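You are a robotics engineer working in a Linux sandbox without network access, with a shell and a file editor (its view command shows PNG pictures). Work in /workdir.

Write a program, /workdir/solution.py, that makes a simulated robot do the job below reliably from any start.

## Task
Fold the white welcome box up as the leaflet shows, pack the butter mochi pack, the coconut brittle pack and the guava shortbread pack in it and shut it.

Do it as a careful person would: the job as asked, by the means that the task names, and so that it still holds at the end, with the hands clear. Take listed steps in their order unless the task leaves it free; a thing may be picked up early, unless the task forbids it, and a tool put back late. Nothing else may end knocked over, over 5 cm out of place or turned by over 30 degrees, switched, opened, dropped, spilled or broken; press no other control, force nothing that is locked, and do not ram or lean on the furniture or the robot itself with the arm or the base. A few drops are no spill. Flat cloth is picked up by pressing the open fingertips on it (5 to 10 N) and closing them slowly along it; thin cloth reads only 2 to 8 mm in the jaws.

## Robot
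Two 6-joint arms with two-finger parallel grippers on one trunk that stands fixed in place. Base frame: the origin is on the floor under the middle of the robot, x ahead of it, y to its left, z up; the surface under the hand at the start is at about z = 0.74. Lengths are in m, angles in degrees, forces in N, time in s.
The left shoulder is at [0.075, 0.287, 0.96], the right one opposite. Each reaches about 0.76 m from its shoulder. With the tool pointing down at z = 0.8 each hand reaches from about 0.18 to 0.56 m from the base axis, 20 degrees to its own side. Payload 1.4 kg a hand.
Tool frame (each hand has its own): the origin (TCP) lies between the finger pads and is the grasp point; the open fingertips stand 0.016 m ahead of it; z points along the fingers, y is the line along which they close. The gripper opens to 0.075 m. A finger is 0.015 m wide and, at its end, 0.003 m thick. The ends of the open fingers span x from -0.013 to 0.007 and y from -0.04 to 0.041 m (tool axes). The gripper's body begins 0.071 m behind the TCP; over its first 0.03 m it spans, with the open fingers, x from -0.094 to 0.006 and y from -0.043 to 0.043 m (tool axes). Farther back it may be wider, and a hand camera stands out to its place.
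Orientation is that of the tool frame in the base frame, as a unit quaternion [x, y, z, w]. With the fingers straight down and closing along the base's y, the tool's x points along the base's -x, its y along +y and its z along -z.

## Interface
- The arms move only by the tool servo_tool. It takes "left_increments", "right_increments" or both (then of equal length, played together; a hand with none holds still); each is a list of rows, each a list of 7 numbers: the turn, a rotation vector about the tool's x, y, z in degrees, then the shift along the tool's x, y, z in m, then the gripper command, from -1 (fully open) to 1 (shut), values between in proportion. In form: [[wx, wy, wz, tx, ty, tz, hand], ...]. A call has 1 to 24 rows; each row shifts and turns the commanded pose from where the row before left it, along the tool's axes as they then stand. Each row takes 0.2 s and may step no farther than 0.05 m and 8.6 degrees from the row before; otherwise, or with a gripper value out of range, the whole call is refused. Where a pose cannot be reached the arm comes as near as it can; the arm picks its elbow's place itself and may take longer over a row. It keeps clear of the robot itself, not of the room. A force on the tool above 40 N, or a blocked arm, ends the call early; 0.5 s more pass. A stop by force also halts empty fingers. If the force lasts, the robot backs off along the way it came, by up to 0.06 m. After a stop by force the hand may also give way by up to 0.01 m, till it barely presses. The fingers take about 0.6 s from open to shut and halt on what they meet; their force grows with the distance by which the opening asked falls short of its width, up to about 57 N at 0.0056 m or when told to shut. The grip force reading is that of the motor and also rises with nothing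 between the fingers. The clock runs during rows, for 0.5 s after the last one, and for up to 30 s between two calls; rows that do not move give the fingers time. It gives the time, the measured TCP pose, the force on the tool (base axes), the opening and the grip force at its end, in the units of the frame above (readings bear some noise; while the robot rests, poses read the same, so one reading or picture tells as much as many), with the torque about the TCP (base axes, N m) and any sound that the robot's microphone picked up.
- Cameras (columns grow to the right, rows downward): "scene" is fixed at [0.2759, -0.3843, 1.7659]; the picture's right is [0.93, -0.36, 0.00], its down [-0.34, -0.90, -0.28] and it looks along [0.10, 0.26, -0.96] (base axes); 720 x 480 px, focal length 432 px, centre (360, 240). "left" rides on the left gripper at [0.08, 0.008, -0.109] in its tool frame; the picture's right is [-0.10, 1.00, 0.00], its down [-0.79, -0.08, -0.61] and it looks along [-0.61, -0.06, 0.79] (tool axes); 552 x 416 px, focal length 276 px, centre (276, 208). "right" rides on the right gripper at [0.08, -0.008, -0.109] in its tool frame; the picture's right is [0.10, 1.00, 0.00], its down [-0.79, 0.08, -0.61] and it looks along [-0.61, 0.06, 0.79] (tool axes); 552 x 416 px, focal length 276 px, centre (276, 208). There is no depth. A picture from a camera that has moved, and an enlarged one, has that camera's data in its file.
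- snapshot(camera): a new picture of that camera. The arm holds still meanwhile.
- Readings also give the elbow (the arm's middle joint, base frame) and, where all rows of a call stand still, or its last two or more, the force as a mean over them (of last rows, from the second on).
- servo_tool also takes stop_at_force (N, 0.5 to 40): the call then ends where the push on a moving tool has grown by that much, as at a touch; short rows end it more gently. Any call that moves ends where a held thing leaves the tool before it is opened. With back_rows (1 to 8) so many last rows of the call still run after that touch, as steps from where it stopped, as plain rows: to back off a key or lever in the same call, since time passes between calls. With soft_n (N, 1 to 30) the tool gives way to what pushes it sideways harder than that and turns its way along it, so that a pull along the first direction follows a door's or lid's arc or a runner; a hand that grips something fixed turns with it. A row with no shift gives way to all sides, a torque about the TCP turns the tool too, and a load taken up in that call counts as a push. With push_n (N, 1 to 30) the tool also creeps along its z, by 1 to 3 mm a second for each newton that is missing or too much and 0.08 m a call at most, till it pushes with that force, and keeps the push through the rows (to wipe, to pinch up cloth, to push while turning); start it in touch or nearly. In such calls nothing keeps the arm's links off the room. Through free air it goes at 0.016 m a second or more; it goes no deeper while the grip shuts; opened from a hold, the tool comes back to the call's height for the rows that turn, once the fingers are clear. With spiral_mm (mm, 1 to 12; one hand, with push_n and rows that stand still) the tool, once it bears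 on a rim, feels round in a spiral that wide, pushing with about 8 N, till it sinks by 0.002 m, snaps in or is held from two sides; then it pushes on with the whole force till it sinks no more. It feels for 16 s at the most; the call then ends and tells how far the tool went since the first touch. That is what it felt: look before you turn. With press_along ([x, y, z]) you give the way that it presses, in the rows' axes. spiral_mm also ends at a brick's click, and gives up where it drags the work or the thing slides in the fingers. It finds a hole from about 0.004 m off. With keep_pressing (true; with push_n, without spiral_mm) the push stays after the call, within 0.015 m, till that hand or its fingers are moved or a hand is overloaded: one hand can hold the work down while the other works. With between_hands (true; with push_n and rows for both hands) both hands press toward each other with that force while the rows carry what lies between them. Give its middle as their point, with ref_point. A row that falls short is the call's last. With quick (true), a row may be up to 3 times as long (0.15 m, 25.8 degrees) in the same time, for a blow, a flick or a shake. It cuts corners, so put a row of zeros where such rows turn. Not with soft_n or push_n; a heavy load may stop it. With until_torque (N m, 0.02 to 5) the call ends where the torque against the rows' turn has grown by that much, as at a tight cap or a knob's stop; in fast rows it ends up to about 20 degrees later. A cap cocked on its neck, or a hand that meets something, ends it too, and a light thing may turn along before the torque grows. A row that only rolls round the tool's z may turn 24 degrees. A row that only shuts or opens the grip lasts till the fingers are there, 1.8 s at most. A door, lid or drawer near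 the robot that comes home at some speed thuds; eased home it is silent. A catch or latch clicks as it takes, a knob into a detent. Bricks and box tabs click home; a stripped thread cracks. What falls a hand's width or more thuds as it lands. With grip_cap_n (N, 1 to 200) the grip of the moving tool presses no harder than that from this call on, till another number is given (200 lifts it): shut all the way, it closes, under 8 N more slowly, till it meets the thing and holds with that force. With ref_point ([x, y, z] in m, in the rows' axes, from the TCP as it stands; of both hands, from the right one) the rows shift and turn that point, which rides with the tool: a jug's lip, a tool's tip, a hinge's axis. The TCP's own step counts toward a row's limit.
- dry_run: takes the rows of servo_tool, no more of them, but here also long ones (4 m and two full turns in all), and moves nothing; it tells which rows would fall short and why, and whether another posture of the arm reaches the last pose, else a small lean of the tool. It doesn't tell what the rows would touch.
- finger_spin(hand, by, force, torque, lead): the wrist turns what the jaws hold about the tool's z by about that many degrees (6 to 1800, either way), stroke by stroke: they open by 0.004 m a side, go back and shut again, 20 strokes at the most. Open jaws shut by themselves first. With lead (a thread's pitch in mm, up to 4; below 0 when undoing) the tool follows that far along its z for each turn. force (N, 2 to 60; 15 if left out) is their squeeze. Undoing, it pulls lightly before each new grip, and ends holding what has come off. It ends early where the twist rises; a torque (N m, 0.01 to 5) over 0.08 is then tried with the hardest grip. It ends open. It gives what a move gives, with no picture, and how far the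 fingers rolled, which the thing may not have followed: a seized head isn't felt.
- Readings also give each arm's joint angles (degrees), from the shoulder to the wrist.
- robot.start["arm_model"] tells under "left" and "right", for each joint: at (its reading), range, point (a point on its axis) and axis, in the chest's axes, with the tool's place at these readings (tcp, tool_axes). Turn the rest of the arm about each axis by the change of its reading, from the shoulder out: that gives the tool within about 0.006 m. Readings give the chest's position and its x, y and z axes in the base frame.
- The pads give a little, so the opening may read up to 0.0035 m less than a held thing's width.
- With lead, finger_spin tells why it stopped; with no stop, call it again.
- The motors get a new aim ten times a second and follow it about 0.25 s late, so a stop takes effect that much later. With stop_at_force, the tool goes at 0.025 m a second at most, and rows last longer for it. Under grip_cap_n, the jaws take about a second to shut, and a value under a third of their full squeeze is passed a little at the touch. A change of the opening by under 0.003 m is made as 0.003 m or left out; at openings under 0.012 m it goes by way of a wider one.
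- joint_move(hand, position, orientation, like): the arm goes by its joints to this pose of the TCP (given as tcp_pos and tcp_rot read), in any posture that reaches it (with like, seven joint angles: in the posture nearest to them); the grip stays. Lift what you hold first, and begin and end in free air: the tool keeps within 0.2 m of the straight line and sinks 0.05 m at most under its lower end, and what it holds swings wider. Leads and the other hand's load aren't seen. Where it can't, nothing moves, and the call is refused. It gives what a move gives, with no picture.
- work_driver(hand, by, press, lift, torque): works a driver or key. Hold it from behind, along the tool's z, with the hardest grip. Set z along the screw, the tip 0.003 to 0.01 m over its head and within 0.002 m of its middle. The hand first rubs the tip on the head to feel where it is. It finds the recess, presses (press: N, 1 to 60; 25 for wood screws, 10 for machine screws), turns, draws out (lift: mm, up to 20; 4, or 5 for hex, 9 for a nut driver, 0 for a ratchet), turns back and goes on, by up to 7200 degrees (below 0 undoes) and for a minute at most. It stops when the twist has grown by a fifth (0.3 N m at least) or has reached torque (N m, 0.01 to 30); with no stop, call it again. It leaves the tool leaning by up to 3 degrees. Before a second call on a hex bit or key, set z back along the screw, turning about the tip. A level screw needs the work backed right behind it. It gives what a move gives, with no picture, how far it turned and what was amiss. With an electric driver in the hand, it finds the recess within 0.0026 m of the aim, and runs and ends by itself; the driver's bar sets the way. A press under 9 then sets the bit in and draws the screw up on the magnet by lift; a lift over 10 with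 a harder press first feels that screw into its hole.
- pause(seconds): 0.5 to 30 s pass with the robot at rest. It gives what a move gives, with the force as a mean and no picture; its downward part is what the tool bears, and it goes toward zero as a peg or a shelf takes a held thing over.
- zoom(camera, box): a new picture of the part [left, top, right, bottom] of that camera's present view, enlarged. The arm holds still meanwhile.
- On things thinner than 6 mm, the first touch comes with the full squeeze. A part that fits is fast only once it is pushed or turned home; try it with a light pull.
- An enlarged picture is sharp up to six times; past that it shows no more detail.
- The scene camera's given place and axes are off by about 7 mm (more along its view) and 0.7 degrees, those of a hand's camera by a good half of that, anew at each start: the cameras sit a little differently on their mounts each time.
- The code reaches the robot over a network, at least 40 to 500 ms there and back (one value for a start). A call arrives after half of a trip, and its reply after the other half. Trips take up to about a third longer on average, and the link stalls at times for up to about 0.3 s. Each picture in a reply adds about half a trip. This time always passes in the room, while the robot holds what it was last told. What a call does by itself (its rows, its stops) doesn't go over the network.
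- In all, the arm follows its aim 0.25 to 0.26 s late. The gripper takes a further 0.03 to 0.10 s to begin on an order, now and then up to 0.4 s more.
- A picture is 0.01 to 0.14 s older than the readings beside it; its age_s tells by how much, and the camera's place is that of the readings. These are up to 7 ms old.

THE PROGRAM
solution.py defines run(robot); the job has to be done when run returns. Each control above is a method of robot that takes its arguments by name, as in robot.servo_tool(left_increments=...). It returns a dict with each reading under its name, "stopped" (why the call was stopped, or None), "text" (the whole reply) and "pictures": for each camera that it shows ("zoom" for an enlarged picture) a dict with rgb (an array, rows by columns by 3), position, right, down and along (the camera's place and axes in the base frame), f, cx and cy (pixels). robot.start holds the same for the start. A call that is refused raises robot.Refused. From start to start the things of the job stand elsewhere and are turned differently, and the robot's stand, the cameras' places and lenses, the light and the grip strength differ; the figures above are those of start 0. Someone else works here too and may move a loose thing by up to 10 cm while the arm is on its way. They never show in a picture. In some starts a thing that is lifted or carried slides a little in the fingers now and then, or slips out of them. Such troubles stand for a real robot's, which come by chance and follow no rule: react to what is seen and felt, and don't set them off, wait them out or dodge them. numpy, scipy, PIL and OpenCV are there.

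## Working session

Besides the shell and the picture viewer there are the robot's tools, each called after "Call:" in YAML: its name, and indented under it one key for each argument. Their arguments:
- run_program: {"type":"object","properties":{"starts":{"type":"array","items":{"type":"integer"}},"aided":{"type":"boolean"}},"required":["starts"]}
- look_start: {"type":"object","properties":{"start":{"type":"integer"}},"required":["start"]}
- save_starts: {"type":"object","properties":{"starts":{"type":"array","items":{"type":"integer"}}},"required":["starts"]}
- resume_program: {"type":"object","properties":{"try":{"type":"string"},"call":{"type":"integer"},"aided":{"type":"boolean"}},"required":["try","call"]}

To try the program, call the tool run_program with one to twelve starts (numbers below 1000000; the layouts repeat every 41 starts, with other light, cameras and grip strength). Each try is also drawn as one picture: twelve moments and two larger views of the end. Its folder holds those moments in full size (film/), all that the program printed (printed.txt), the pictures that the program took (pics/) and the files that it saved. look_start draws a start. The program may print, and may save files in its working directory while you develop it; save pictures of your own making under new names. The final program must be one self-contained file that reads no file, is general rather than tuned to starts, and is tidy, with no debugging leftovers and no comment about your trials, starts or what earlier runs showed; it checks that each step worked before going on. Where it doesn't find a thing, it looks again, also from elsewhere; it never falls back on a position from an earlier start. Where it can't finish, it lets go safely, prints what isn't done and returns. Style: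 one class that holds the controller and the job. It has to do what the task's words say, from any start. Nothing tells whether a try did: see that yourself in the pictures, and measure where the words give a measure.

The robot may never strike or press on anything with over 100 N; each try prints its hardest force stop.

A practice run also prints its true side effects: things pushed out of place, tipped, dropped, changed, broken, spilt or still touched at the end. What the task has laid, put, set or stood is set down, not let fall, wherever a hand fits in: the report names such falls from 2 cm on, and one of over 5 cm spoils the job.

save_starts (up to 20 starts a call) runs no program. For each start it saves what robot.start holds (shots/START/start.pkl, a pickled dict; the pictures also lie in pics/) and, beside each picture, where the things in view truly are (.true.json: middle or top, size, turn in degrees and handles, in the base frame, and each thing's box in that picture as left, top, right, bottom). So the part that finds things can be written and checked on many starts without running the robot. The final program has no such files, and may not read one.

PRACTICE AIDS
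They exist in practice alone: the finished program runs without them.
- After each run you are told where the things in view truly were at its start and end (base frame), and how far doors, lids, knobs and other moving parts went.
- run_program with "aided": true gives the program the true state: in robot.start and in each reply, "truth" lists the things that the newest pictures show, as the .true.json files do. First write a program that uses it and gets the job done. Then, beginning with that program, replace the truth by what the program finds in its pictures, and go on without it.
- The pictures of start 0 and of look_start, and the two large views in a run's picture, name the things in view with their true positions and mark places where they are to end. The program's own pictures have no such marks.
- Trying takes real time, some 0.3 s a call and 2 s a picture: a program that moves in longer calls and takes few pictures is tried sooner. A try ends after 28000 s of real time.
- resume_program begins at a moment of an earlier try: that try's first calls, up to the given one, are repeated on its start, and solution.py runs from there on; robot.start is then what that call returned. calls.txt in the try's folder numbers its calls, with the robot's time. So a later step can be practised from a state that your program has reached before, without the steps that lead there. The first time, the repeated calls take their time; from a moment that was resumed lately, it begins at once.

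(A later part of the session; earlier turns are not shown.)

```bash
cd /workdir; ls; ls dev; cat dev/job.py; cat dev/runner.py
```

```text
ckpt
dev
pics
runs
shots
solution.py
start0
__pycache__
geo.py
job.py
kin.py
lib.py
mont.py
off.py
outline.py
reach.py
rect.py
runner.py
top.py
"""Fold the welcome box, pack the three packs in it and shut it."""
import cv2
import numpy as np
from scipy.spatial.transform import Rotation

HANDS = ("left", "right")
UP = np.array([0.0, 0.0, 1.0])
MM = 0.001
TABLE = 0.74
CARD = 3.0                       # thickness of the card, mm
TIP = 0.016                      # the fingertips stand this far ahead of the TCP
JOINTS = [0, 1, 3, 4, 5, 6]      # the readings that belong to real joints
STIFFNESS = np.array([350.0, 400.0, 300.0, 20.0, 22.0, 20.0])   # N m per radian

# Creases of the blank in its own frame (mm; y from the front wall to the lid):
# parent panel, a point on the crease, direction to the free edge, depth of the panel.
CREASES = {
    "right side": ("base", (86.5, 0), (1, 0), 47.5),
    "left side": ("base", (-86.5, 0), (-1, 0), 47.5),
    "right front ear": ("right side", (110, -88.3), (0, -1), 60),
    "left front ear": ("left side", (-110, -88.3), (0, -1), 60),
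    "right back ear": ("right side", (110, 88.3), (0, 1), 55),
    "left back ear": ("left side", (-110, 88.3), (0, 1), 55),
    "front wall": ("base", (0, -91.5), (0, -1), 48.2),
    "wall top": ("front wall", (0, -139.7), (0, -1), 6.7),
    "inner wall": ("wall top", (0, -146.4), (0, -1), 46),
    "back wall": ("base", (0, 91.5), (0, 1), 48.1),
    "lid": ("back wall", (0, 139.6), (0, 1), 172.7),
    "right lid wing": ("lid", (82.2, 225), (1, 0), 39.4),
    "left lid wing": ("lid", (-82.2, 225), (-1, 0), 39.4),
    "lid flap": ("lid", (0, 312.3), (0, 1), 39.4),
}


def unit(v):
    return np.asarray(v, float) / np.linalg.norm(v)


def turn(axis, degrees):
    return Rotation.from_rotvec(unit(axis) * np.radians(degrees)).as_matrix()


def frame(z, x):
    """The orientation with this z axis and its x axis as near to x as can be."""
    z = unit(z)
    x = unit(x - z * (z @ x))
    return np.stack([x, np.cross(z, x), z], 1)


def sin(degrees):
    return np.sin(np.radians(degrees))


def cos(degrees):
    return np.cos(np.radians(degrees))


def wrap(degrees):
    return (degrees + 180) % 360 - 180


def finger_points():
    """Points on the two shut fingers, in the tool's axes, from the middle of their tips."""
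    back = np.arange(0, 0.07, 0.002)
    return np.array([(x, side * (0.003 + 0.21 * b), -b) for b in back
                     for x in (0.007, -0.008 - 0.7 * b) for side in (-1, 1)])


def placed(name, angle):
    """Rotation and shift that take a panel from the flat blank to where these angles put it."""
    if name == "base":
        return np.eye(3), np.zeros(3)
    parent, point, outward, _ = CREASES[name]
    rot, shift = placed(parent, angle)
    fold, hinge = turn((outward[1], -outward[0], 0), angle[name]), np.array([*point, CARD / 2])
    return rot @ fold, shift + rot @ (hinge - fold @ hinge)


class BoxPacker:
    def __init__(self, robot):
        self.robot = robot
        self.reading = robot.start
        chest = np.array(robot.start["chest position"])
        self.arms = {}
        for hand in HANDS:
            model = robot.start["arm_model"][hand]
            axes = np.array(model["axis"])[JOINTS]
            self.arms[hand] = dict(
                at=np.radians(np.array(model["at"])[JOINTS]),
                range=np.radians(np.array(model["range"])[JOINTS]),
                point=np.array(model["point"])[JOINTS] + chest,
                axis=axes / np.linalg.norm(axes, axis=1)[:, None],
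                tcp=np.array(model["tcp"]) + chest,
                rot=Rotation.from_matrix(np.array(model["tool_axes"]).T).as_matrix())
        self.command = {hand: self.pose(hand) for hand in HANDS}
        self.opening = {hand: 75.0 for hand in HANDS}
        self.centre = None
        self.yaw = None
        self.angle = {name: 0.0 for name in CREASES}

    # ---------------------------------------------------------------- the arms

    def pose(self, hand):
        return (np.array(self.reading[hand + "_tcp_pos"]),
                Rotation.from_quat(self.reading[hand + "_tcp_rot"]).as_matrix())

    def joints(self, hand):
        return np.radians(np.array(self.reading[hand + "_joint angles"])[JOINTS])

    def width(self, hand):
        return self.reading[hand + "_grip_width"] / MM

    def force(self, hand):
        return np.array(self.reading[hand + "_force"])

    def forward(self, hand, q):
        """Place and orientation of the tool, and a point on each joint's axis with that axis."""
        arm = self.arms[hand]
        turns = Rotation.from_rotvec(arm["axis"] * (q - arm["at"])[:, None]).as_matrix()
        rot, shift, points, axes = np.eye(3), np.zeros(3), [], []
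        for point, axis, step in zip(arm["point"], arm["axis"], turns):
            points.append(rot @ point + shift)
            axes.append(rot @ axis)
            shift = shift + rot @ (point - step @ point)
            rot = rot @ step
        return rot @ arm["tcp"] + shift, rot @ arm["rot"], np.array(points), np.array(axes)

    def inverse(self, hand, p, rot, q=None):
        """Joint angles for a pose, and how far inside their ranges they are (below 0: out of reach)."""
        arm = self.arms[hand]
        low, high = arm["range"].T
        seeds = [q] if q is not None else [arm["at"] * [1, 1, 1, 1, 1, 0] + [0, 0, 0, 0, 0, roll]
                                           for roll in (0, 1.4, -1.4)]
        for q in seeds:
            for _ in range(40):
                now, now_rot, points, axes = self.forward(hand, q)
                error = np.r_[p - now, 0.2 * Rotation.from_matrix(rot @ now_rot.T).as_rotvec()]
                if np.linalg.norm(error) < 1e-4:
                    return q, np.degrees(np.minimum(q - low, high - q).min())
                jacobian = np.vstack([np.cross(axes, now - points).T, 0.2 * axes.T])
                step = jacobian.T @ np.linalg.solve(jacobian @ jacobian.T + 1e-4 * np.eye(6), error)
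                q = np.clip(q + step * min(1, 0.4 / np.abs(step).max()), low, high)
        return q, -np.linalg.norm(error) / MM

    def room(self, hand, poses):
        """The least margin of the joints along these poses, in degrees."""
        q, least = None, 180
        for pose in poses:
            q, margin = self.inverse(hand, pose[0], pose[1], q)
            least = min(least, margin)
        return least

    def within_reach(self, hand, p, rot, seed=None):
        """The place nearest to p, toward the shoulder, that the tool can take, with its joint angles."""
        back = unit((self.shoulder(hand) - p) * [1, 1, 0])
        for nearer in np.arange(0, 0.12, 0.012):
            q, margin = self.inverse(hand, p + back * nearer, rot, seed)
            if margin > 2:
                return p + back * nearer, q
        return p, self.inverse(hand, p, rot, seed)[0]

    def bearing(self, hand, p, rot, force, at=None):
        """The command that makes the soft arm push with this force while the tool is at (p, rot)."""
        q, _ = self.inverse(hand, p, rot, self.joints(hand))
        now, now_rot, points, axes = self.forward(hand, q)
        at = p + rot[:, 2] * TIP if at is None else at
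        torque = np.cross(axes, at + now - p - points) @ force
        bent, bent_rot, _, _ = self.forward(hand, q + torque / STIFFNESS)
        return p + bent - now, bent_rot @ now_rot.T @ rot

    def rows(self, hand, way, step, sweep, count):
        p0, rot0 = self.command[hand]
        rows = []
        for p, rot, *opening in way:
            if opening:
                self.opening[hand] = float(np.clip(opening[0], 0, 75))
            spin = Rotation.from_matrix(rot0.T @ rot).as_rotvec()
            n = int(max(count, np.ceil(np.linalg.norm(p - p0) / step),
                        np.ceil(np.degrees(np.linalg.norm(spin)) / sweep)))
            for i in range(n):
                here = rot0 @ Rotation.from_rotvec(spin * i / n).as_matrix()
                rows.append([float(v) for v in (*np.degrees(spin / n), *(here.T @ (p - p0) / n),
                                                1 - self.opening[hand] / 37.5)])
            p0, rot0 = p, rot
        self.command[hand] = (p0, rot0)
        return rows

    def move(self, ways, step=0.03, sweep=7.0, count=1, **options):
        """Runs each hand through its list of (place, orientation[, opening]); False if it fell short."""
        rows = {hand: self.rows(hand, way, step, sweep, count) for hand, way in ways.items()}
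        length = max(len(r) for r in rows.values())
        for r in rows.values():
            r += [[0.0] * 6 + r[-1][6:]] * (length - len(r))
        for first in range(0, length, 24):
            self.reading = self.robot.servo_tool(
                **{hand + "_increments": r[first:first + 24] for hand, r in rows.items()}, **options)
            short = [hand for hand in rows
                     if self.reading["stopped"] or hand + " hand out of reach" in self.reading["text"]]
            if short:
                self.command.update({hand: self.pose(hand) for hand in short})
                return False
        return True

    def shift(self, hand, by, **options):
        p, rot = self.command[hand]
        return self.move({hand: [(p + by, rot)]}, **options)

    def jaws(self, hand, opening, **options):
        return self.move({hand: [(*self.command[hand], opening)]}, **options)

    def travel(self, hand, p, rot, opening, height=0.86):
        """Goes up to a free height, across with the wrist turning the way it can, and down to the pose."""
        p0, rot0 = self.in_step(hand)
        start, q0 = self.within_reach(hand, np.r_[p0[:2], max(p0[2], height)], rot0, self.joints(hand))
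        end, q1 = self.within_reach(hand, np.r_[p[:2], max(p[2], height)], rot)
        n = int(max(1, np.ceil(np.degrees(np.abs(q1 - q0).max()) / 12)))
        way = [(start, rot0)]
        for s in np.arange(1, n) / n:
            way.append((start + s * (end - start), self.forward(hand, q0 + s * (q1 - q0))[1], opening))
        way += [(end, rot, opening)] + [(p + unit(end - p + UP * MM) * left * MM, rot) for left in (40, 26, 14, 6, 0)
                                        if left * MM <= np.linalg.norm(end - p)]
        return self.move({hand: way}, step=0.035, sweep=8, grip_cap_n=200)

    def in_step(self, hand):
        """The pose commanded last, or the measured one where a free hand is clearly not there."""
        (p, rot), (now, now_rot) = self.command[hand], self.pose(hand)
        if np.linalg.norm(p - now) > 12 * MM or Rotation.from_matrix(rot.T @ now_rot).magnitude() > 0.06:
            self.note("resync", hand, (p - now) / MM)
            self.command[hand] = now, now_rot
        return self.command[hand]

    def touch(self, hand, depth=22, step=1.2):
        """Lowers the hand till it bears on something; gives the TCP's height at the first touch."""
        for _ in range(int(depth / step)):
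            self.shift(hand, -UP * step * MM)
            if self.force(hand)[2] > 8:
                return self.pose(hand)[0][2] + 0.2 * MM * (self.force(hand)[2] - 3)
        raise RuntimeError("the %s hand found nothing under it" % hand)

    def shoulder(self, hand):
        return self.arms[hand]["point"][0] * [1, 1, 0]

    def park(self, hand):
        side = 1 if hand == "left" else -1
        self.travel(hand, np.array([0.25, side * 0.42, 0.97]), frame(-UP, np.array([-1.0, -side * 0.5, 0])), 75)

    # ---------------------------------------------------------------- the box

    def axes(self):
        return turn(UP, self.yaw)

    def at(self, x, y, z=0.0):
        """A point of the box's frame (mm) in the base frame."""
        return np.r_[self.centre, TABLE] + self.axes() @ np.array([x, y, z]) * MM

    def along(self, x, y, z=0.0):
        return self.axes() @ unit([x, y, z])

    def slide(self, centre, yaw):
        """Slides the flat blank over the table with two fingertips pressed on its base."""
        hand = "right"
        for _ in range(3):
            way, spin = np.r_[centre - self.centre, 0], wrap(yaw - self.yaw)
            length = np.linalg.norm(way)
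            if length < 14 * MM:
                return
            spin = np.clip(spin * 1.3, -0.4 * length / MM, 0.4 * length / MM)
            rot = frame(-UP, self.along(1, 0))
            p = self.at(25, 0, 3) + UP * TIP
            self.travel(hand, p + UP * 5 * MM, rot, 75)
            p[2] = self.touch(hand)
            self.move({hand: [self.bearing(hand, p, rot, -20 * UP)]})
            push = 9 * way / length - 20 * UP
            goal = p + way * 1.15
            self.move({hand: [self.bearing(hand, p + (goal - p) * s, turn(UP, spin * s) @ rot, push)
                              for s in np.linspace(0, 1, 7)]}, count=2)
            for _ in range(3):
                lag = (goal - self.pose(hand)[0]) @ way / length
                if lag > 4 * MM:
                    self.shift(hand, way / length * lag, step=0.008)
            self.lift(hand)
            self.look()

    def carry(self, centre, yaw):
        """Moves the box over the table by the side wall that faces the robot."""
        hand = "right"
        for _ in range(3):
            way, spin = np.r_[centre - self.centre, 0], wrap(yaw - self.yaw)
            if np.linalg.norm(way) < 8 * MM and abs(spin) < 4:
                return
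            p, middle = self.at(88.5, 0, 18) + UP * TIP, self.at(0, 0)

            def poses(side):
                return [(middle + way * s + turn(UP, spin * s) @ (p - middle),
                         turn(UP, spin * s) @ frame(-UP, self.along(0, side))) for s in np.linspace(0, 1, 6)]

            path = max(map(poses, (1, -1)), key=lambda way: self.room(hand, way))
            self.travel(hand, p + self.along(1, 0) * 4 * MM, path[0][1], 45)
            self.move({hand: [(*path[0], 0)]}, count=6, grip_cap_n=25)
            if self.width(hand) > 1:
                self.move({hand: path}, step=0.012, sweep=4)
            self.jaws(hand, 30, count=2, grip_cap_n=200)
            self.lift(hand)
            self.look()

    def lift(self, hand, by=60):
        """Takes the load off a pressing hand where it stands, then raises it."""
        p, rot = self.pose(hand)
        top, _ = self.within_reach(hand, p + UP * by * MM, rot, self.joints(hand))
        self.move({hand: [(p + UP * 2 * MM, rot), (p + UP * 8 * MM, rot), (top, rot)]}, count=2)

    def pinch(self, name, valley, inward, depth, lean_to, offset=0.0):
        """Takes a panel between its free edge and its crease and rocks it up; True once it is bent right over."""
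        hand = "right"
        angle = self.panel_angle(name)
        flat = angle < 6
        axis = np.cross(UP, inward)
        reach = depth * max(cos(angle), 0)
        inset = 2 if flat else 7
        opening = min(75, max(30, inset + reach + 9))

        def pose(lean, width, pivot, upright):
            rot = turn(axis, lean) @ upright
            middle = pivot - turn(axis, lean) @ inward * width / 2 * MM
< truncated 11 characters > corner = 0.007 if upright[2, 0] < -0.1 else -0.008 if upright[2, 0] > 0.1 else 0.0
            return middle - rot @ [corner, 0, TIP], rot

        pivot = valley + inward * inset * MM
        choices = []
        for pitch in (0, 8, -8) if flat else (0, 12, -12, 24, -24):
            for side in (1, -1):
                upright = turn(inward, pitch) @ frame(-UP, side * axis)
                point = pivot + side * axis * offset * MM
                poses = [pose(-11 if flat else 0, opening, point, upright), pose(lean_to, reach, point, upright)]
                choices.append((min(self.room(hand, poses), 4) - abs(pitch) / 20 + 0.01 * self.room(hand, poses[:1]), len(choices), point, upright))
        _, _, pivot, upright = max(choices)
        start = 0.0
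        if flat:
            heights = []
            for lean in (-11, 5):
                p, rot = pose(lean, opening, pivot, upright)
                above = UP * (4 - min(0, opening * sin(lean) + 3)) * MM
                if heights:
                    self.move({hand: [(self.command[hand][0] + UP * 8 * MM, rot), (p + above, rot)]})
                else:
                    self.travel(hand, p + above, rot, opening)
                heights.append(self.touch(hand) - p[2])
            start = np.clip(-11 + np.degrees((heights[0] - heights[1]) / (opening * MM)), -11, 4)
            pivot = pivot + UP * heights[1]
            self.note(name, "level at %.1f, height %.1f" % (start, heights[1] / MM))
        else:
            p, rot = pose(start, opening, pivot, upright)
            self.travel(hand, p + UP * 5 * MM, rot, opening)
            pivot = pivot + UP * (self.touch(hand) - p[2])
        load = 28 if flat else 22
        sink = 0.0

        def press(lean, **options):
            nonlocal sink
            p, rot = pose(lean, self.width(hand) - 0.5, pivot - UP * sink, upright)
            push = load * (0.2 * inward * (lean > start + 1) - UP)
            self.move({hand: [self.bearing(hand, p, rot, push, pivot)]}, sweep=4.5, **options)
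            sink = np.clip(sink + 0.1 * MM * (load - self.force(hand)[2]), -3 * MM, 5 * MM)
            self.trace(name, lean)

        press(start)
        self.opening[hand] = 0
        for _ in range(7):
            before = self.width(hand)
            press(start, count=3, grip_cap_n=14 if flat else 24)
            if before - self.width(hand) < 1:
                break
        for lean in np.linspace(start, lean_to, int((lean_to - start) / 6) + 2)[1:]:
            press(lean)
            if self.width(hand) < 1:
                break
        gripped = 1 < self.width(hand) < 14
        if gripped:
            press(lean, count=3, grip_cap_n=35)
        for wider in (15, 35, 55) if gripped else (self.width(hand) + 8, self.width(hand) + 18):
            p, rot = pose(lean, min(wider, 75), pivot - UP * sink, upright)
            self.move({hand: [(*self.bearing(hand, p, rot, -load * UP, pivot), wider)]}, count=2, grip_cap_n=200)
            self.trace(name, lean)
        self.lift(hand)
        self.trace(name, None)
        return gripped

    def panel_angle(self, name):
        if name == "wall top":
            return self.angle["wall top"] + self.angle["inner wall"]
        return self.angle[name]

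    def crease(self, name, lean_to=44, offset=0.0):
        """Folds a panel that lies on the table up and bends it over, so that it stays standing."""
        _, point, outward, depth = CREASES[name]
        if name == "wall top":
            depth += CREASES["inner wall"][3]
        for _ in range(8):
            first = self.panel_angle(name) < 6
            bent = self.pinch(name, self.at(*point, 3), -self.along(*outward), depth, 34 if first else lean_to, offset)
            self.look()
            if bent and self.panel_angle(name) > 62:
                return
        raise RuntimeError("the %s would not fold up" % name)

    def panel(self, name, **angles):
        """A panel's crease point and its unit vectors: to the free edge, along the crease, out of its inner face."""
        _, point, outward, _ = CREASES[name]
        rot, shift = placed(name, {**self.angle, **angles})
        out, normal = self.axes() @ rot @ [*outward, 0], self.axes() @ rot @ UP
        return self.at(*(rot @ [*point, CARD / 2] + shift)), out, np.cross(out, normal), normal

    def apart(self, hand, poses, least):
        """An orientation, leaning away from the other hand, with which all of poses(orientation) are in reach."""
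        side = 1 if hand == "right" else -1
        away = unit((poses(np.eye(3))[0][0] - self.shoulder(hand)) * [1, 1, 0])
        for more in range(0, 44, 4):
            rot = frame(self.along(0, side) * -np.tan(np.radians(least)) + away * np.tan(np.radians(more)) - UP,
                        self.along(1, 0))
            way = poses(rot)
            if self.room(hand, [(way[0][0] + UP * 45 * MM, way[0][1])] + way) > 8:
                break
        return rot

    def hold(self, hand, x, y, load=20):
        """Pins the base to the table with the shut fingers."""
        tip = self.at(x, y, CARD)
        rot = self.apart(hand, lambda rot: [(tip + UP * 15 * MM - rot[:, 2] * TIP, rot)], 18)
        self.travel(hand, tip - rot[:, 2] * TIP + UP * 10 * MM, rot, 0)
        self.touch(hand)
        self.move({hand: [self.bearing(hand, self.pose(hand)[0], rot, -load * UP)]}, count=2)

    def follow(self, hand, way, name=None, limit=0.012, **options):
        """Goes through the poses one by one and makes up for the soft arm's lag as it goes."""
        lag = np.zeros(3)
        for p, rot, *opening in way:
            self.move({hand: [(p + lag, rot, *opening)]}, **{"step": 0.012, **options})
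            lag += 0.7 * (p - self.pose(hand)[0])
            lag = np.clip(lag, -limit, limit) * [1, 1, 0] + UP * np.clip(lag[2], -2 * MM, 6 * MM)
            self.trace(name, (p - self.pose(hand)[0], lag), hand)

    def fold_ear(self, name, hand, over=160):
        """Sweeps an ear in and far past square with the shut fingers, while the other hand holds the base."""
        wall, (side, end), _, length = CREASES[name]
        sign, outward = np.sign(side), self.along(0, end)
        slant = 45 * cos(self.angle[wall])

        def pose(angle, rot, clear=0.0):
            height = np.interp(angle, (0, 60, 160), (12, 32, 16))
            radius = np.interp(angle, (30, 90), (length - 10, 36))
            hinge = self.at(sign * (88 + slant * (1 if clear else 0.4)), end, height)
            if sign > 0:
                rot = rot @ turn(UP, -np.sign(end) * np.interp(angle, (30, 150), (-45, 0)))
            fold = turn(UP, sign * np.sign(end) * angle)
            out, normal = fold @ outward, fold @ self.along(-sign, 0)
            points = finger_points() @ rot.T
            points = points[points[:, 2] < (48 - height if clear else 42 - height) * MM]
            tip = (hinge + out * (radius * MM - np.mean(points @ out))
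                   - normal * ((CARD / 2 + clear) * MM + np.max(points @ normal)))
            return tip - rot[:, 2] * TIP, rot

        first = min(self.angle[name], 90)
        angles = np.r_[np.arange(first + 15, over, 24), over, over]
        rot = self.apart(hand, lambda rot: [pose(first, rot, 9)] + [pose(a, rot) for a in angles[::2]], 10)
        self.travel(hand, *pose(first, rot, 9), 0)
        self.follow(hand, [pose(a, rot) for a in angles], name)
        self.move({hand: [pose(a, rot, 4) for a in (120, 85)]})
        self.lift(hand)
        self.trace(name, None)

    def withdraw(self, hand):
        """Takes a hand up and out of the other one's way."""
        self.lift(hand, 70)
        side = 1 if hand == "right" else -1
        p, rot = self.command[hand]
        self.travel(hand, np.r_[self.at(0, side * 220)[:2], 0.88], rot, self.opening[hand])

    def catch_edge(self, hand, inward, preload=17):
        """Feels along the table for the card's edge and lifts it on the fingertip; gives the TCP at the edge."""
        self.touch(hand)
        p, rot = self.command[hand]

        def lean_on(rise):
            nonlocal p
            before = self.pose(hand)[0]
            p = p + inward * ((before - p) @ inward + preload * MM) + UP * rise * MM
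            self.move({hand: [(p, rot)]}, step=0.008)
            self.trace("wall top", ((self.pose(hand)[0] - before), 0), hand)
            return (self.pose(hand)[0] - before) @ inward / MM

        for _ in range(14):
            pressing = self.force(hand)[2] > 4
            if lean_on(1.5 * pressing) < 0.8 and not pressing:
                break
        edge = self.pose(hand)[0]
        self.note("edge")
        for rise in (5, 7, 8):
            lean_on(rise)
        return edge

    def inner_wall(self):
        pass

    def roll_front(self):
        hand = "left"
        self.withdraw(hand)
        self.hold("right", 0, 45, 26)

        def pose(u, z, lean, width):
            rot = turn(self.along(0, 1), pitch * (z > 0 and u > -90)) @ turn(self.along(1, 0), lean) @ frame(-UP, self.along(1, 0))
            inner = np.sign(rot[:, 1] @ self.along(0, 1)) * rot[:, 1]
            return self.at(12, u - 91.5, z) + error - inner * width / 2 * MM - rot[:, 2] * TIP, rot, width

        error = np.zeros(3)
        rise = [(-80, 26, 22, 0), (-68, 44, 30, 0), (-58, 62, 30, 20),
                (-44, 75, 30, 50), (-23, 83, 30, 55), (0, 85, 30, 55), (20, 80, 30, 55), (35, 68, 30, 55),
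                (41, 51, 28, 52), (39, 37, 20, 45), (31, 24, 10, 33), (20, 17, 4, 22)]
        for pitch in range(0, 40, 4):
            if self.room(hand, [pose(*row) for row in rise]) > 6:
                break
        self.travel(hand, *pose(-112, 8, 14, 0))
        inward = self.along(0, 1)
        error = inward * ((self.catch_edge(hand, inward) - pose(-104, 0, 14, 0)[0]) @ inward)
        self.note("pitch", pitch, "error", error / MM)
        self.follow(hand, [pose(*row) for row in rise], "wall top")
        self.jaws(hand, 0, count=8, grip_cap_n=35)
        self.note(self.width(hand), [l for l in self.reading["text"].split("\n") if "sound" in l or "click" in l])
        self.state()
        self.jaws(hand, 30, count=3, grip_cap_n=200)
        self.lift(hand)

    def ears(self):
        self.carry(np.array([0.43, self.row]), 180)
        for end, holder, pusher, y in (("back", "left", "right", -40), ("front", "right", "left", 40)):
            self.withdraw(pusher)
            self.hold(holder, 0, y)
            for side in ("right", "left"):
                self.fold_ear("%s %s ear" % (side, end), pusher)
                self.look()
                self.state()

    def note(self, *words):
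        pass

    def trace(self, name, lean, hand="right"):
        pass

    def lay_square(self):
        self.look()
        self.park("left")
        self.slide(np.array([max(self.edge + 0.11, 0.385), self.centre[1]]), 180)

    def near_side(self):
        self.row = self.centre[1]
        self.crease("right side")

    def far_side(self):
        self.carry(np.array([0.39, self.row]), 180)
        self.crease("left side")

    def steps(self):
        return [self.lay_square, self.near_side, self.far_side, self.ears, self.inner_wall, self.roll_front]
from job import CREASES
import pickle, glob, os, numpy as np
np.set_printoptions(precision=3,suppress=True,linewidth=200)
class Proxy:
    def __init__(s,r): s._r=r; s.n=0; s.start=r.start; s.Refused=r.Refused; s.truth={}; s.eat(r.start); s.last=''
    def eat(s,rep):
        for t in rep.get('truth',[]): s.truth[t['name'].replace('white welcome box','').strip() or 'box']=t
        if 't' in rep: s.t=rep['t']
    def __getattr__(s,k):
        f=getattr(s._r,k)
        def g(**kw):
            s.n+=1; rep=f(**kw); s.eat(rep)
            ex=[l for l in rep.get('text','').split('\n') if k=='servo_tool' and not l.startswith(tuple(h+x for h in ('left','right') for x in ('_',' joints allow'))+('t:','chest','stops so'))]
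            for l in ex:
                l=l.replace('hand out of reach, approached as far as the arm can','').replace('(1 is at the shoulder)','').replace('; the commanded pose is now the measured one','').replace('(the readings are from after the stop)','')
                if l[-50:-30]!=s.last or 'stopped' in l: print(' >>%d'%s.n,l[:100])
                s.last=l[-50:-30]
            return rep
        return g
def short(n): return ''.join(w[0] for w in n.split())
class Dev:
    verbose=True
    def note(s,*w): print('  ',*w)
    def true(s,n): return s.robot.truth.get(n,{}).get('now',0.0)
    def trace(s,name,lean,hand='right'):
        if not s.verbose: return
        a=s.true(name)+(s.true('inner wall') if name=='wall top' else 0)
        if lean is None: print('| rest %.0f'%a,s.drift())
        elif isinstance(lean,tuple): print('%.0f(%.0f%s) e%.0f F%.0f%s;'%(a,s.true(CREASES[name][0]),',%.0f,%.0f'%(s.true('left side'),s.true('left front ear')) if name=='wall top' else '',1000*np.linalg.norm(lean[0]),np.linalg.norm(s.force(hand)),s.drift()),end=' ')
        else: print('%d:%.0f/w%.0f/F%.0f%s'%(lean,a,s.width('right'),s.force('right')[2],s.drift()),end=' ')
    def drift(s):
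        b=s.robot.truth['box']; now=np.r_[np.array(b['centre'][:2])*1000,b['yaw']%360]; d=now-getattr(s,'seen',now)
        if np.abs(d).max()<2 and hasattr(s,'seen'): return ''
        s.seen=now; return '<%d,%d,%d>'%tuple(d.round())
    def state(s,tag=''):
        T=s.robot.truth; b=T['box']
        print(tag,'[%d] t%.0f'%(s.robot.n,s.robot.t),b['centre'][:2],b['yaw'],'tilt %d'%b['tilt'] if b['tilt'] else '',' '.join('%s=%.0f'%(short(n),t['now']) for n,t in sorted(T.items()) if abs(t.get('now',0))>1.5))
    def save(s,step):
        d={k:v for k,v in s.__dict__.items() if k!='robot'}; d['_n']=s.robot.n; d['_step']=step; d['_truth']=s.robot.truth
        pickle.dump(d,open('/workdir/ckpt/t%.1f_%s.pkl'%(s.robot.t,key(s.reading)),'wb'))
    def load(s):
        st=s.robot.start; d=pickle.load(open('/workdir/ckpt/t%.1f_%s.pkl'%(st['t'],key(st)),'rb'))
        s.robot.n=d.pop('_n'); step=d.pop('_step'); s.robot.truth={**d.pop('_truth'),**s.robot.truth}; s.__dict__.update(d); return step
def key(r): return '%d'%round(r['right_tcp_pos'][1]*100+100)
class Aided(Dev):
    def look(s,*a,**k):
        T=s.robot.truth; s.centre=np.array(T['box']['centre'][:2]); s.yaw=T['box']['yaw']
        if not hasattr(s,'edge'): s.edge=s.centre[0]-0.185
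        for n in s.angle: s.angle[n]=s.true(n)
def drive(cls,robot,until=None,first=None):
    p=Proxy(robot)
    if robot.start['t']>0:
        j=cls.__new__(cls); j.robot=p; k=j.load(); names=[f.__name__ for f in j.steps()]
        k=names.index(first) if first else names.index(k)+1
    else: j=cls(p); k=0
    for f in j.steps()[k:]:
        try: f()
        except RuntimeError as e: print('FAIL',e); j.state(); break
        j.pause_mark=None; j.shift('right',np.zeros(3)); j.save(f.__name__); j.state('== '+f.__name__)
        if f.__name__==until: break
    return j
```

View /workdir/start0/pics/000_scene.png

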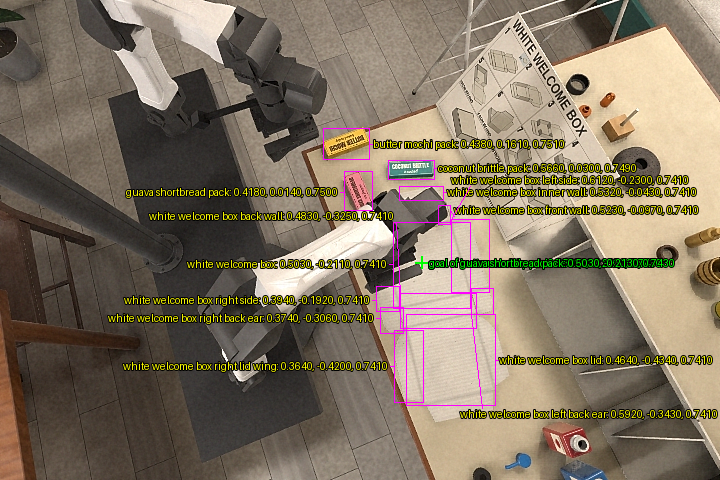

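```bash
cd /workdir; ls runs | tail -20; ls runs/037_start5 runs/037_start5/film; cat dev/off.py; cat solution.py; ls pics | head -30; cat shots/5/pics/000_scene.true.json | head -c 3000
```

```text
023_start5
024_start5
025_start5
026_start5
027_start5
028_start5
029_start5
030_start5
031_start5
032_start5
033_start5
034_start5
035_start5
036_start5
037_start5
038_start5
039_start5
040_start5
041_start5
042_start5
runs/037_start5:
calls.txt
film
film.png
printed.txt
solution.py

runs/037_start5/film:
00_334s.png
01_352s.png
02_373s.png
03_393s.png
04_414s.png
05_437s.png
06_487s.png
07_514s.png
08_541s.png
09_570s.png
10_603s.png
11_607s.png
import sys,pickle; sys.path.insert(0,'/workdir/dev')
from job import *
np.set_printoptions(precision=3,suppress=True,linewidth=200)
class R: pass
def offline(n=5,cls=BoxPacker):
    r=R(); r.start=pickle.load(open(f'/workdir/shots/{n}/start.pkl','rb')); return cls(r)
import sys; sys.path.insert(0,'/workdir/dev')
from job import *; from runner import *
class J(Aided,BoxPacker):
    verbose=False
    def inner_wall(s):
        hand='left'; inward=s.along(0,1)
        def pose(u,z,lean,width=40,pitch=0):
            rot = turn(s.along(0, 1), pitch) @ turn(s.along(1, 0), lean) @ frame(-UP, s.along(1, 0))
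            inner = np.sign(rot[:, 1] @ s.along(0, 1)) * rot[:, 1]
            return s.at(0, u - 91.5, z) + inner * width / 2 * MM - rot[:, 2] * TIP, rot, width
        for lean,w in ((10,40),):
            s.travel(hand,*pose(-108,8,lean,w))
            s.touch(hand); p,rot=s.command[hand]
            for _ in range(14):
                pressing=s.force(hand)[2]>4; before=s.pose(hand)[0]
                p=p+inward*((before-p)@inward+28*MM)+UP*1.5*MM*pressing
                s.move({hand:[(p,rot)]},step=0.008)
                if (s.pose(hand)[0]-before)@inward<0.8*MM and not pressing: break
            s.move({hand:[(p+inward*0.104*(1-cos(c))+UP*(0.104*sin(c)+0.004),rot) for c in (4,12,22,32,42,52)]})
            s.state(); print(s.true('front wall'),s.true('wall top'),s.true('inner wall'))
            s.shift(hand,-inward*0.09+UP*0.01,step=0.015); s.state()
        raise RuntimeError('x')
def run(robot): drive(J,robot)
a.png
m0.png
m1.png
m12.png
m18.png
m6.png
outline.png
rect.png
tops.png
{"time_s": 0.0, "things": [{"name": "white welcome box", "centre": [0.519, -0.19, 0.741], "size": [0.173, 0.183, 0.003], "yaw": 170.0, "tilt": 0, "foot_top_z": [0.74, 0.743], "box": [345, 225, 457, 333]}, {"name": "butter mochi pack", "centre": [0.431, 0.134, 0.751], "size": [0.044, 0.115, 0.022], "yaw": 91.0, "tilt": 0, "foot_top_z": [0.74, 0.762], "box": [229, 228, 270, 284]}, {"name": "white welcome box inside", "top": [0.519, -0.191, 0.743], "size": [0.146, 0.146], "yaw": 170.0}, {"name": "coconut brittle pack", "centre": [0.577, 0.183, 0.749], "size": [0.04, 0.115, 0.018], "yaw": -99.0, "tilt": 0, "foot_top_z": [0.74, 0.758], "box": [241, 168, 281, 218]}, {"name": "guava shortbread pack", "centre": [0.583, 0.083, 0.75], "size": [0.042, 0.115, 0.02], "yaw": -98.0, "tilt": 0, "foot_top_z":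 [0.74, 0.76], "box": [278, 181, 322, 230]}, {"name": "white welcome box right side", "centre": [0.41, -0.171, 0.741], "moves": "turns", "axis": [0.17, 0.99, 0.0], "pivot": [0.434, -0.175, 0.741], "now": 0.0, "shut_open": [90.0, 0.0], "box": [336, 288, 416, 351]}, {"name": "white welcome box right front ear", "centre": [0.43, -0.056, 0.741], "handles": [[0.438, -0.034, 0.741]], "moves": "turns", "axis": [0.99, -0.17, 0.0], "pivot": [0.424, -0.084, 0.741], "now": -0.0, "shut_open": [90.0, 0.0], "box": [331, 281, 345, 295]}, {"name": "white welcome box inner wall", "centre": [0.547, -0.022, 0.741], "handles": [[0.55, -0.007, 0.741]], "moves": "turns", "axis": [0.99, -0.17, 0.0], "pivot": [0.544, -0.045, 0.741], "now": 0.0, "shut_open": [90.0, 0.0], "box": [312, 205, 365, 270]}, {"name": "white welcome box right back ear", "centre": [0.391, -0.285, 0.741], "handles": [[0.392, -0.306, 0.741]], "moves": "turns", "axis": [-0.99, 0.17, 0.0], "pivot": [0.395, -0.258, 0.741], "now": 0.0, "shut_open": [90.0, 0.0], "box": [405, 333, 437, 360]}, {"name": "white welcome box wall top", "centre": [0.543, -0.049, 0.741], "moves": "turns", "axis": [0.99, -0.17, 0.0], "pivot": [0.542, -0.052, 0.741], "now": -0.0, "shut_open": [90.0, 0.0], "box": [326, 214, 368, 274]}, {"name": "white welcome box front wall", "centre": [0.538, -0.076, 0.741], "moves": "turns", "axis": [0.99, -0.17, 0.0], "pivot": [0.534, -0.099, 0.741], "now": -0.0, "shut_open": [90.0, 0.0], "box": [328, 214, 387, 288]}, {"name": "white welcome box back wall", "centre": [0.5, -0.304, 0.741], "moves": "turns", "axis": [-0.99, 0.17, 0.0], "pivot": [0.504, -0.28, 0.741], "now": -0.0, "shut_open": [90.0, 0.0], "box": [417, 267, 477, 345]}, {"name": "white welcome box right lid wing", "centre": [0.382, -0.399, 0.741], "handles":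 [[0.367, -0.408, 0.741]], "moves": "turns", "axis": [0.17, 0.99, 0.0], "pivot": [0.401, -0.399, 0.741], "now": 0.0, "shut_open": [90.0, 0.0], "box": [439, 345, 508, 399]}, {"name": "white welcome box left front ear", "centre": [0.648, -0.092, 0.741], "handles": [[0.642, -0.068, 0.741]], "moves": "turns", "axis": [0.99, -0.17, 0.0], "pivot": [0.644, -0.121, 0.741], "now": -0.0, "shut_open": [
```

```bash
cd /workdir; cat runs/037_start5/printed.txt | tail -30; python3 - <<'E'
from PIL import Image
print(Image.open('runs/037_start5/film/11_607s.png').size, Image.open('runs/037_start5/film.png').size)
E
```

```text
   wall top level at -1.5, height 1.4
-1:0/w64/F23 -1:0/w60/F24 -1:0/w60/F25 4:6/w60/F26 9:13/w60/F26 15:20/w59/F28 20:27/w59/F26 26:29/w48/F25<3,-2,2> 26:2/w55/F26 26:2/w64/F24 | rest 2 
   wall top level at -1.2, height 1.1
-1:2/w63/F23 -1:2/w60/F25 -1:2/w60/F24 4:9/w60/F24 9:16/w59/F26 15:23/w59/F27 20:30/w57/F28 26:32/w48/F26<3,-2,1> 26:4/w55/F26<2,-1,1> 26:4/w64/F26 | rest 4 <1,-3,0>
   wall top level at -1.6, height 1.2
-1:4/w63/F24 -1:4/w60/F23 -1:4/w60/F25 3:10/w60/F24 9:17/w59/F24 14:24/w59/F27 20:31/w58/F28 26:34/w48/F24 26:6/w55/F26 26:6/w65/F23 | rest 6 
== inner_wall [430] t558 [0.441, -0.189] -173.0  iw=4 lbe=84 lfe=87 ls=75 rbe=87 rfe=82 rs=64
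   pitch 12
6(-0,76,87) e4 F8; 6(-0,76,87) e4 F7; 6(-0,76,87) e2 F3; 6(-0,76,87) e5 F3; 6(-0,76,87) e2 F3; 6(-0,76,87) e1 F3; 6(-0,76,87) e3 F6; 6(-0,76,87) e2 F5; 6(-0,76,87) e2 F7; 6(-0,76,87) e2 F7; 6(-0,76,87) e2 F8; 6(-0,76,87) e2 F9; 6(-0,76,87) e2 F11; 6(-0,76,87) e3 F10;    0.0 9, -0.2999, 1.125]
left joints allow a turn about the tool's z of: [20.0, -60.0]
chest position: [-0.0003, 0.0001, 0.9601]
chest axes: [[1.0, 0.0, 0.0003], [0.0, 1.0, -0.0001], [-0.0003, 0.0001, 1.0]]
 [471] t603 [0.441, -0.189] -173.0  iw=4 lbe=81 lfe=87 ls=76 rbe=87 rfe=82 rs=64
== roll_front [474] t607 [0.441, -0.189] -173.0  iw=4 lbe=81 lfe=87 ls=76 rbe=87 rfe=82 rs=64
(640, 400) (1280, 1000)
```

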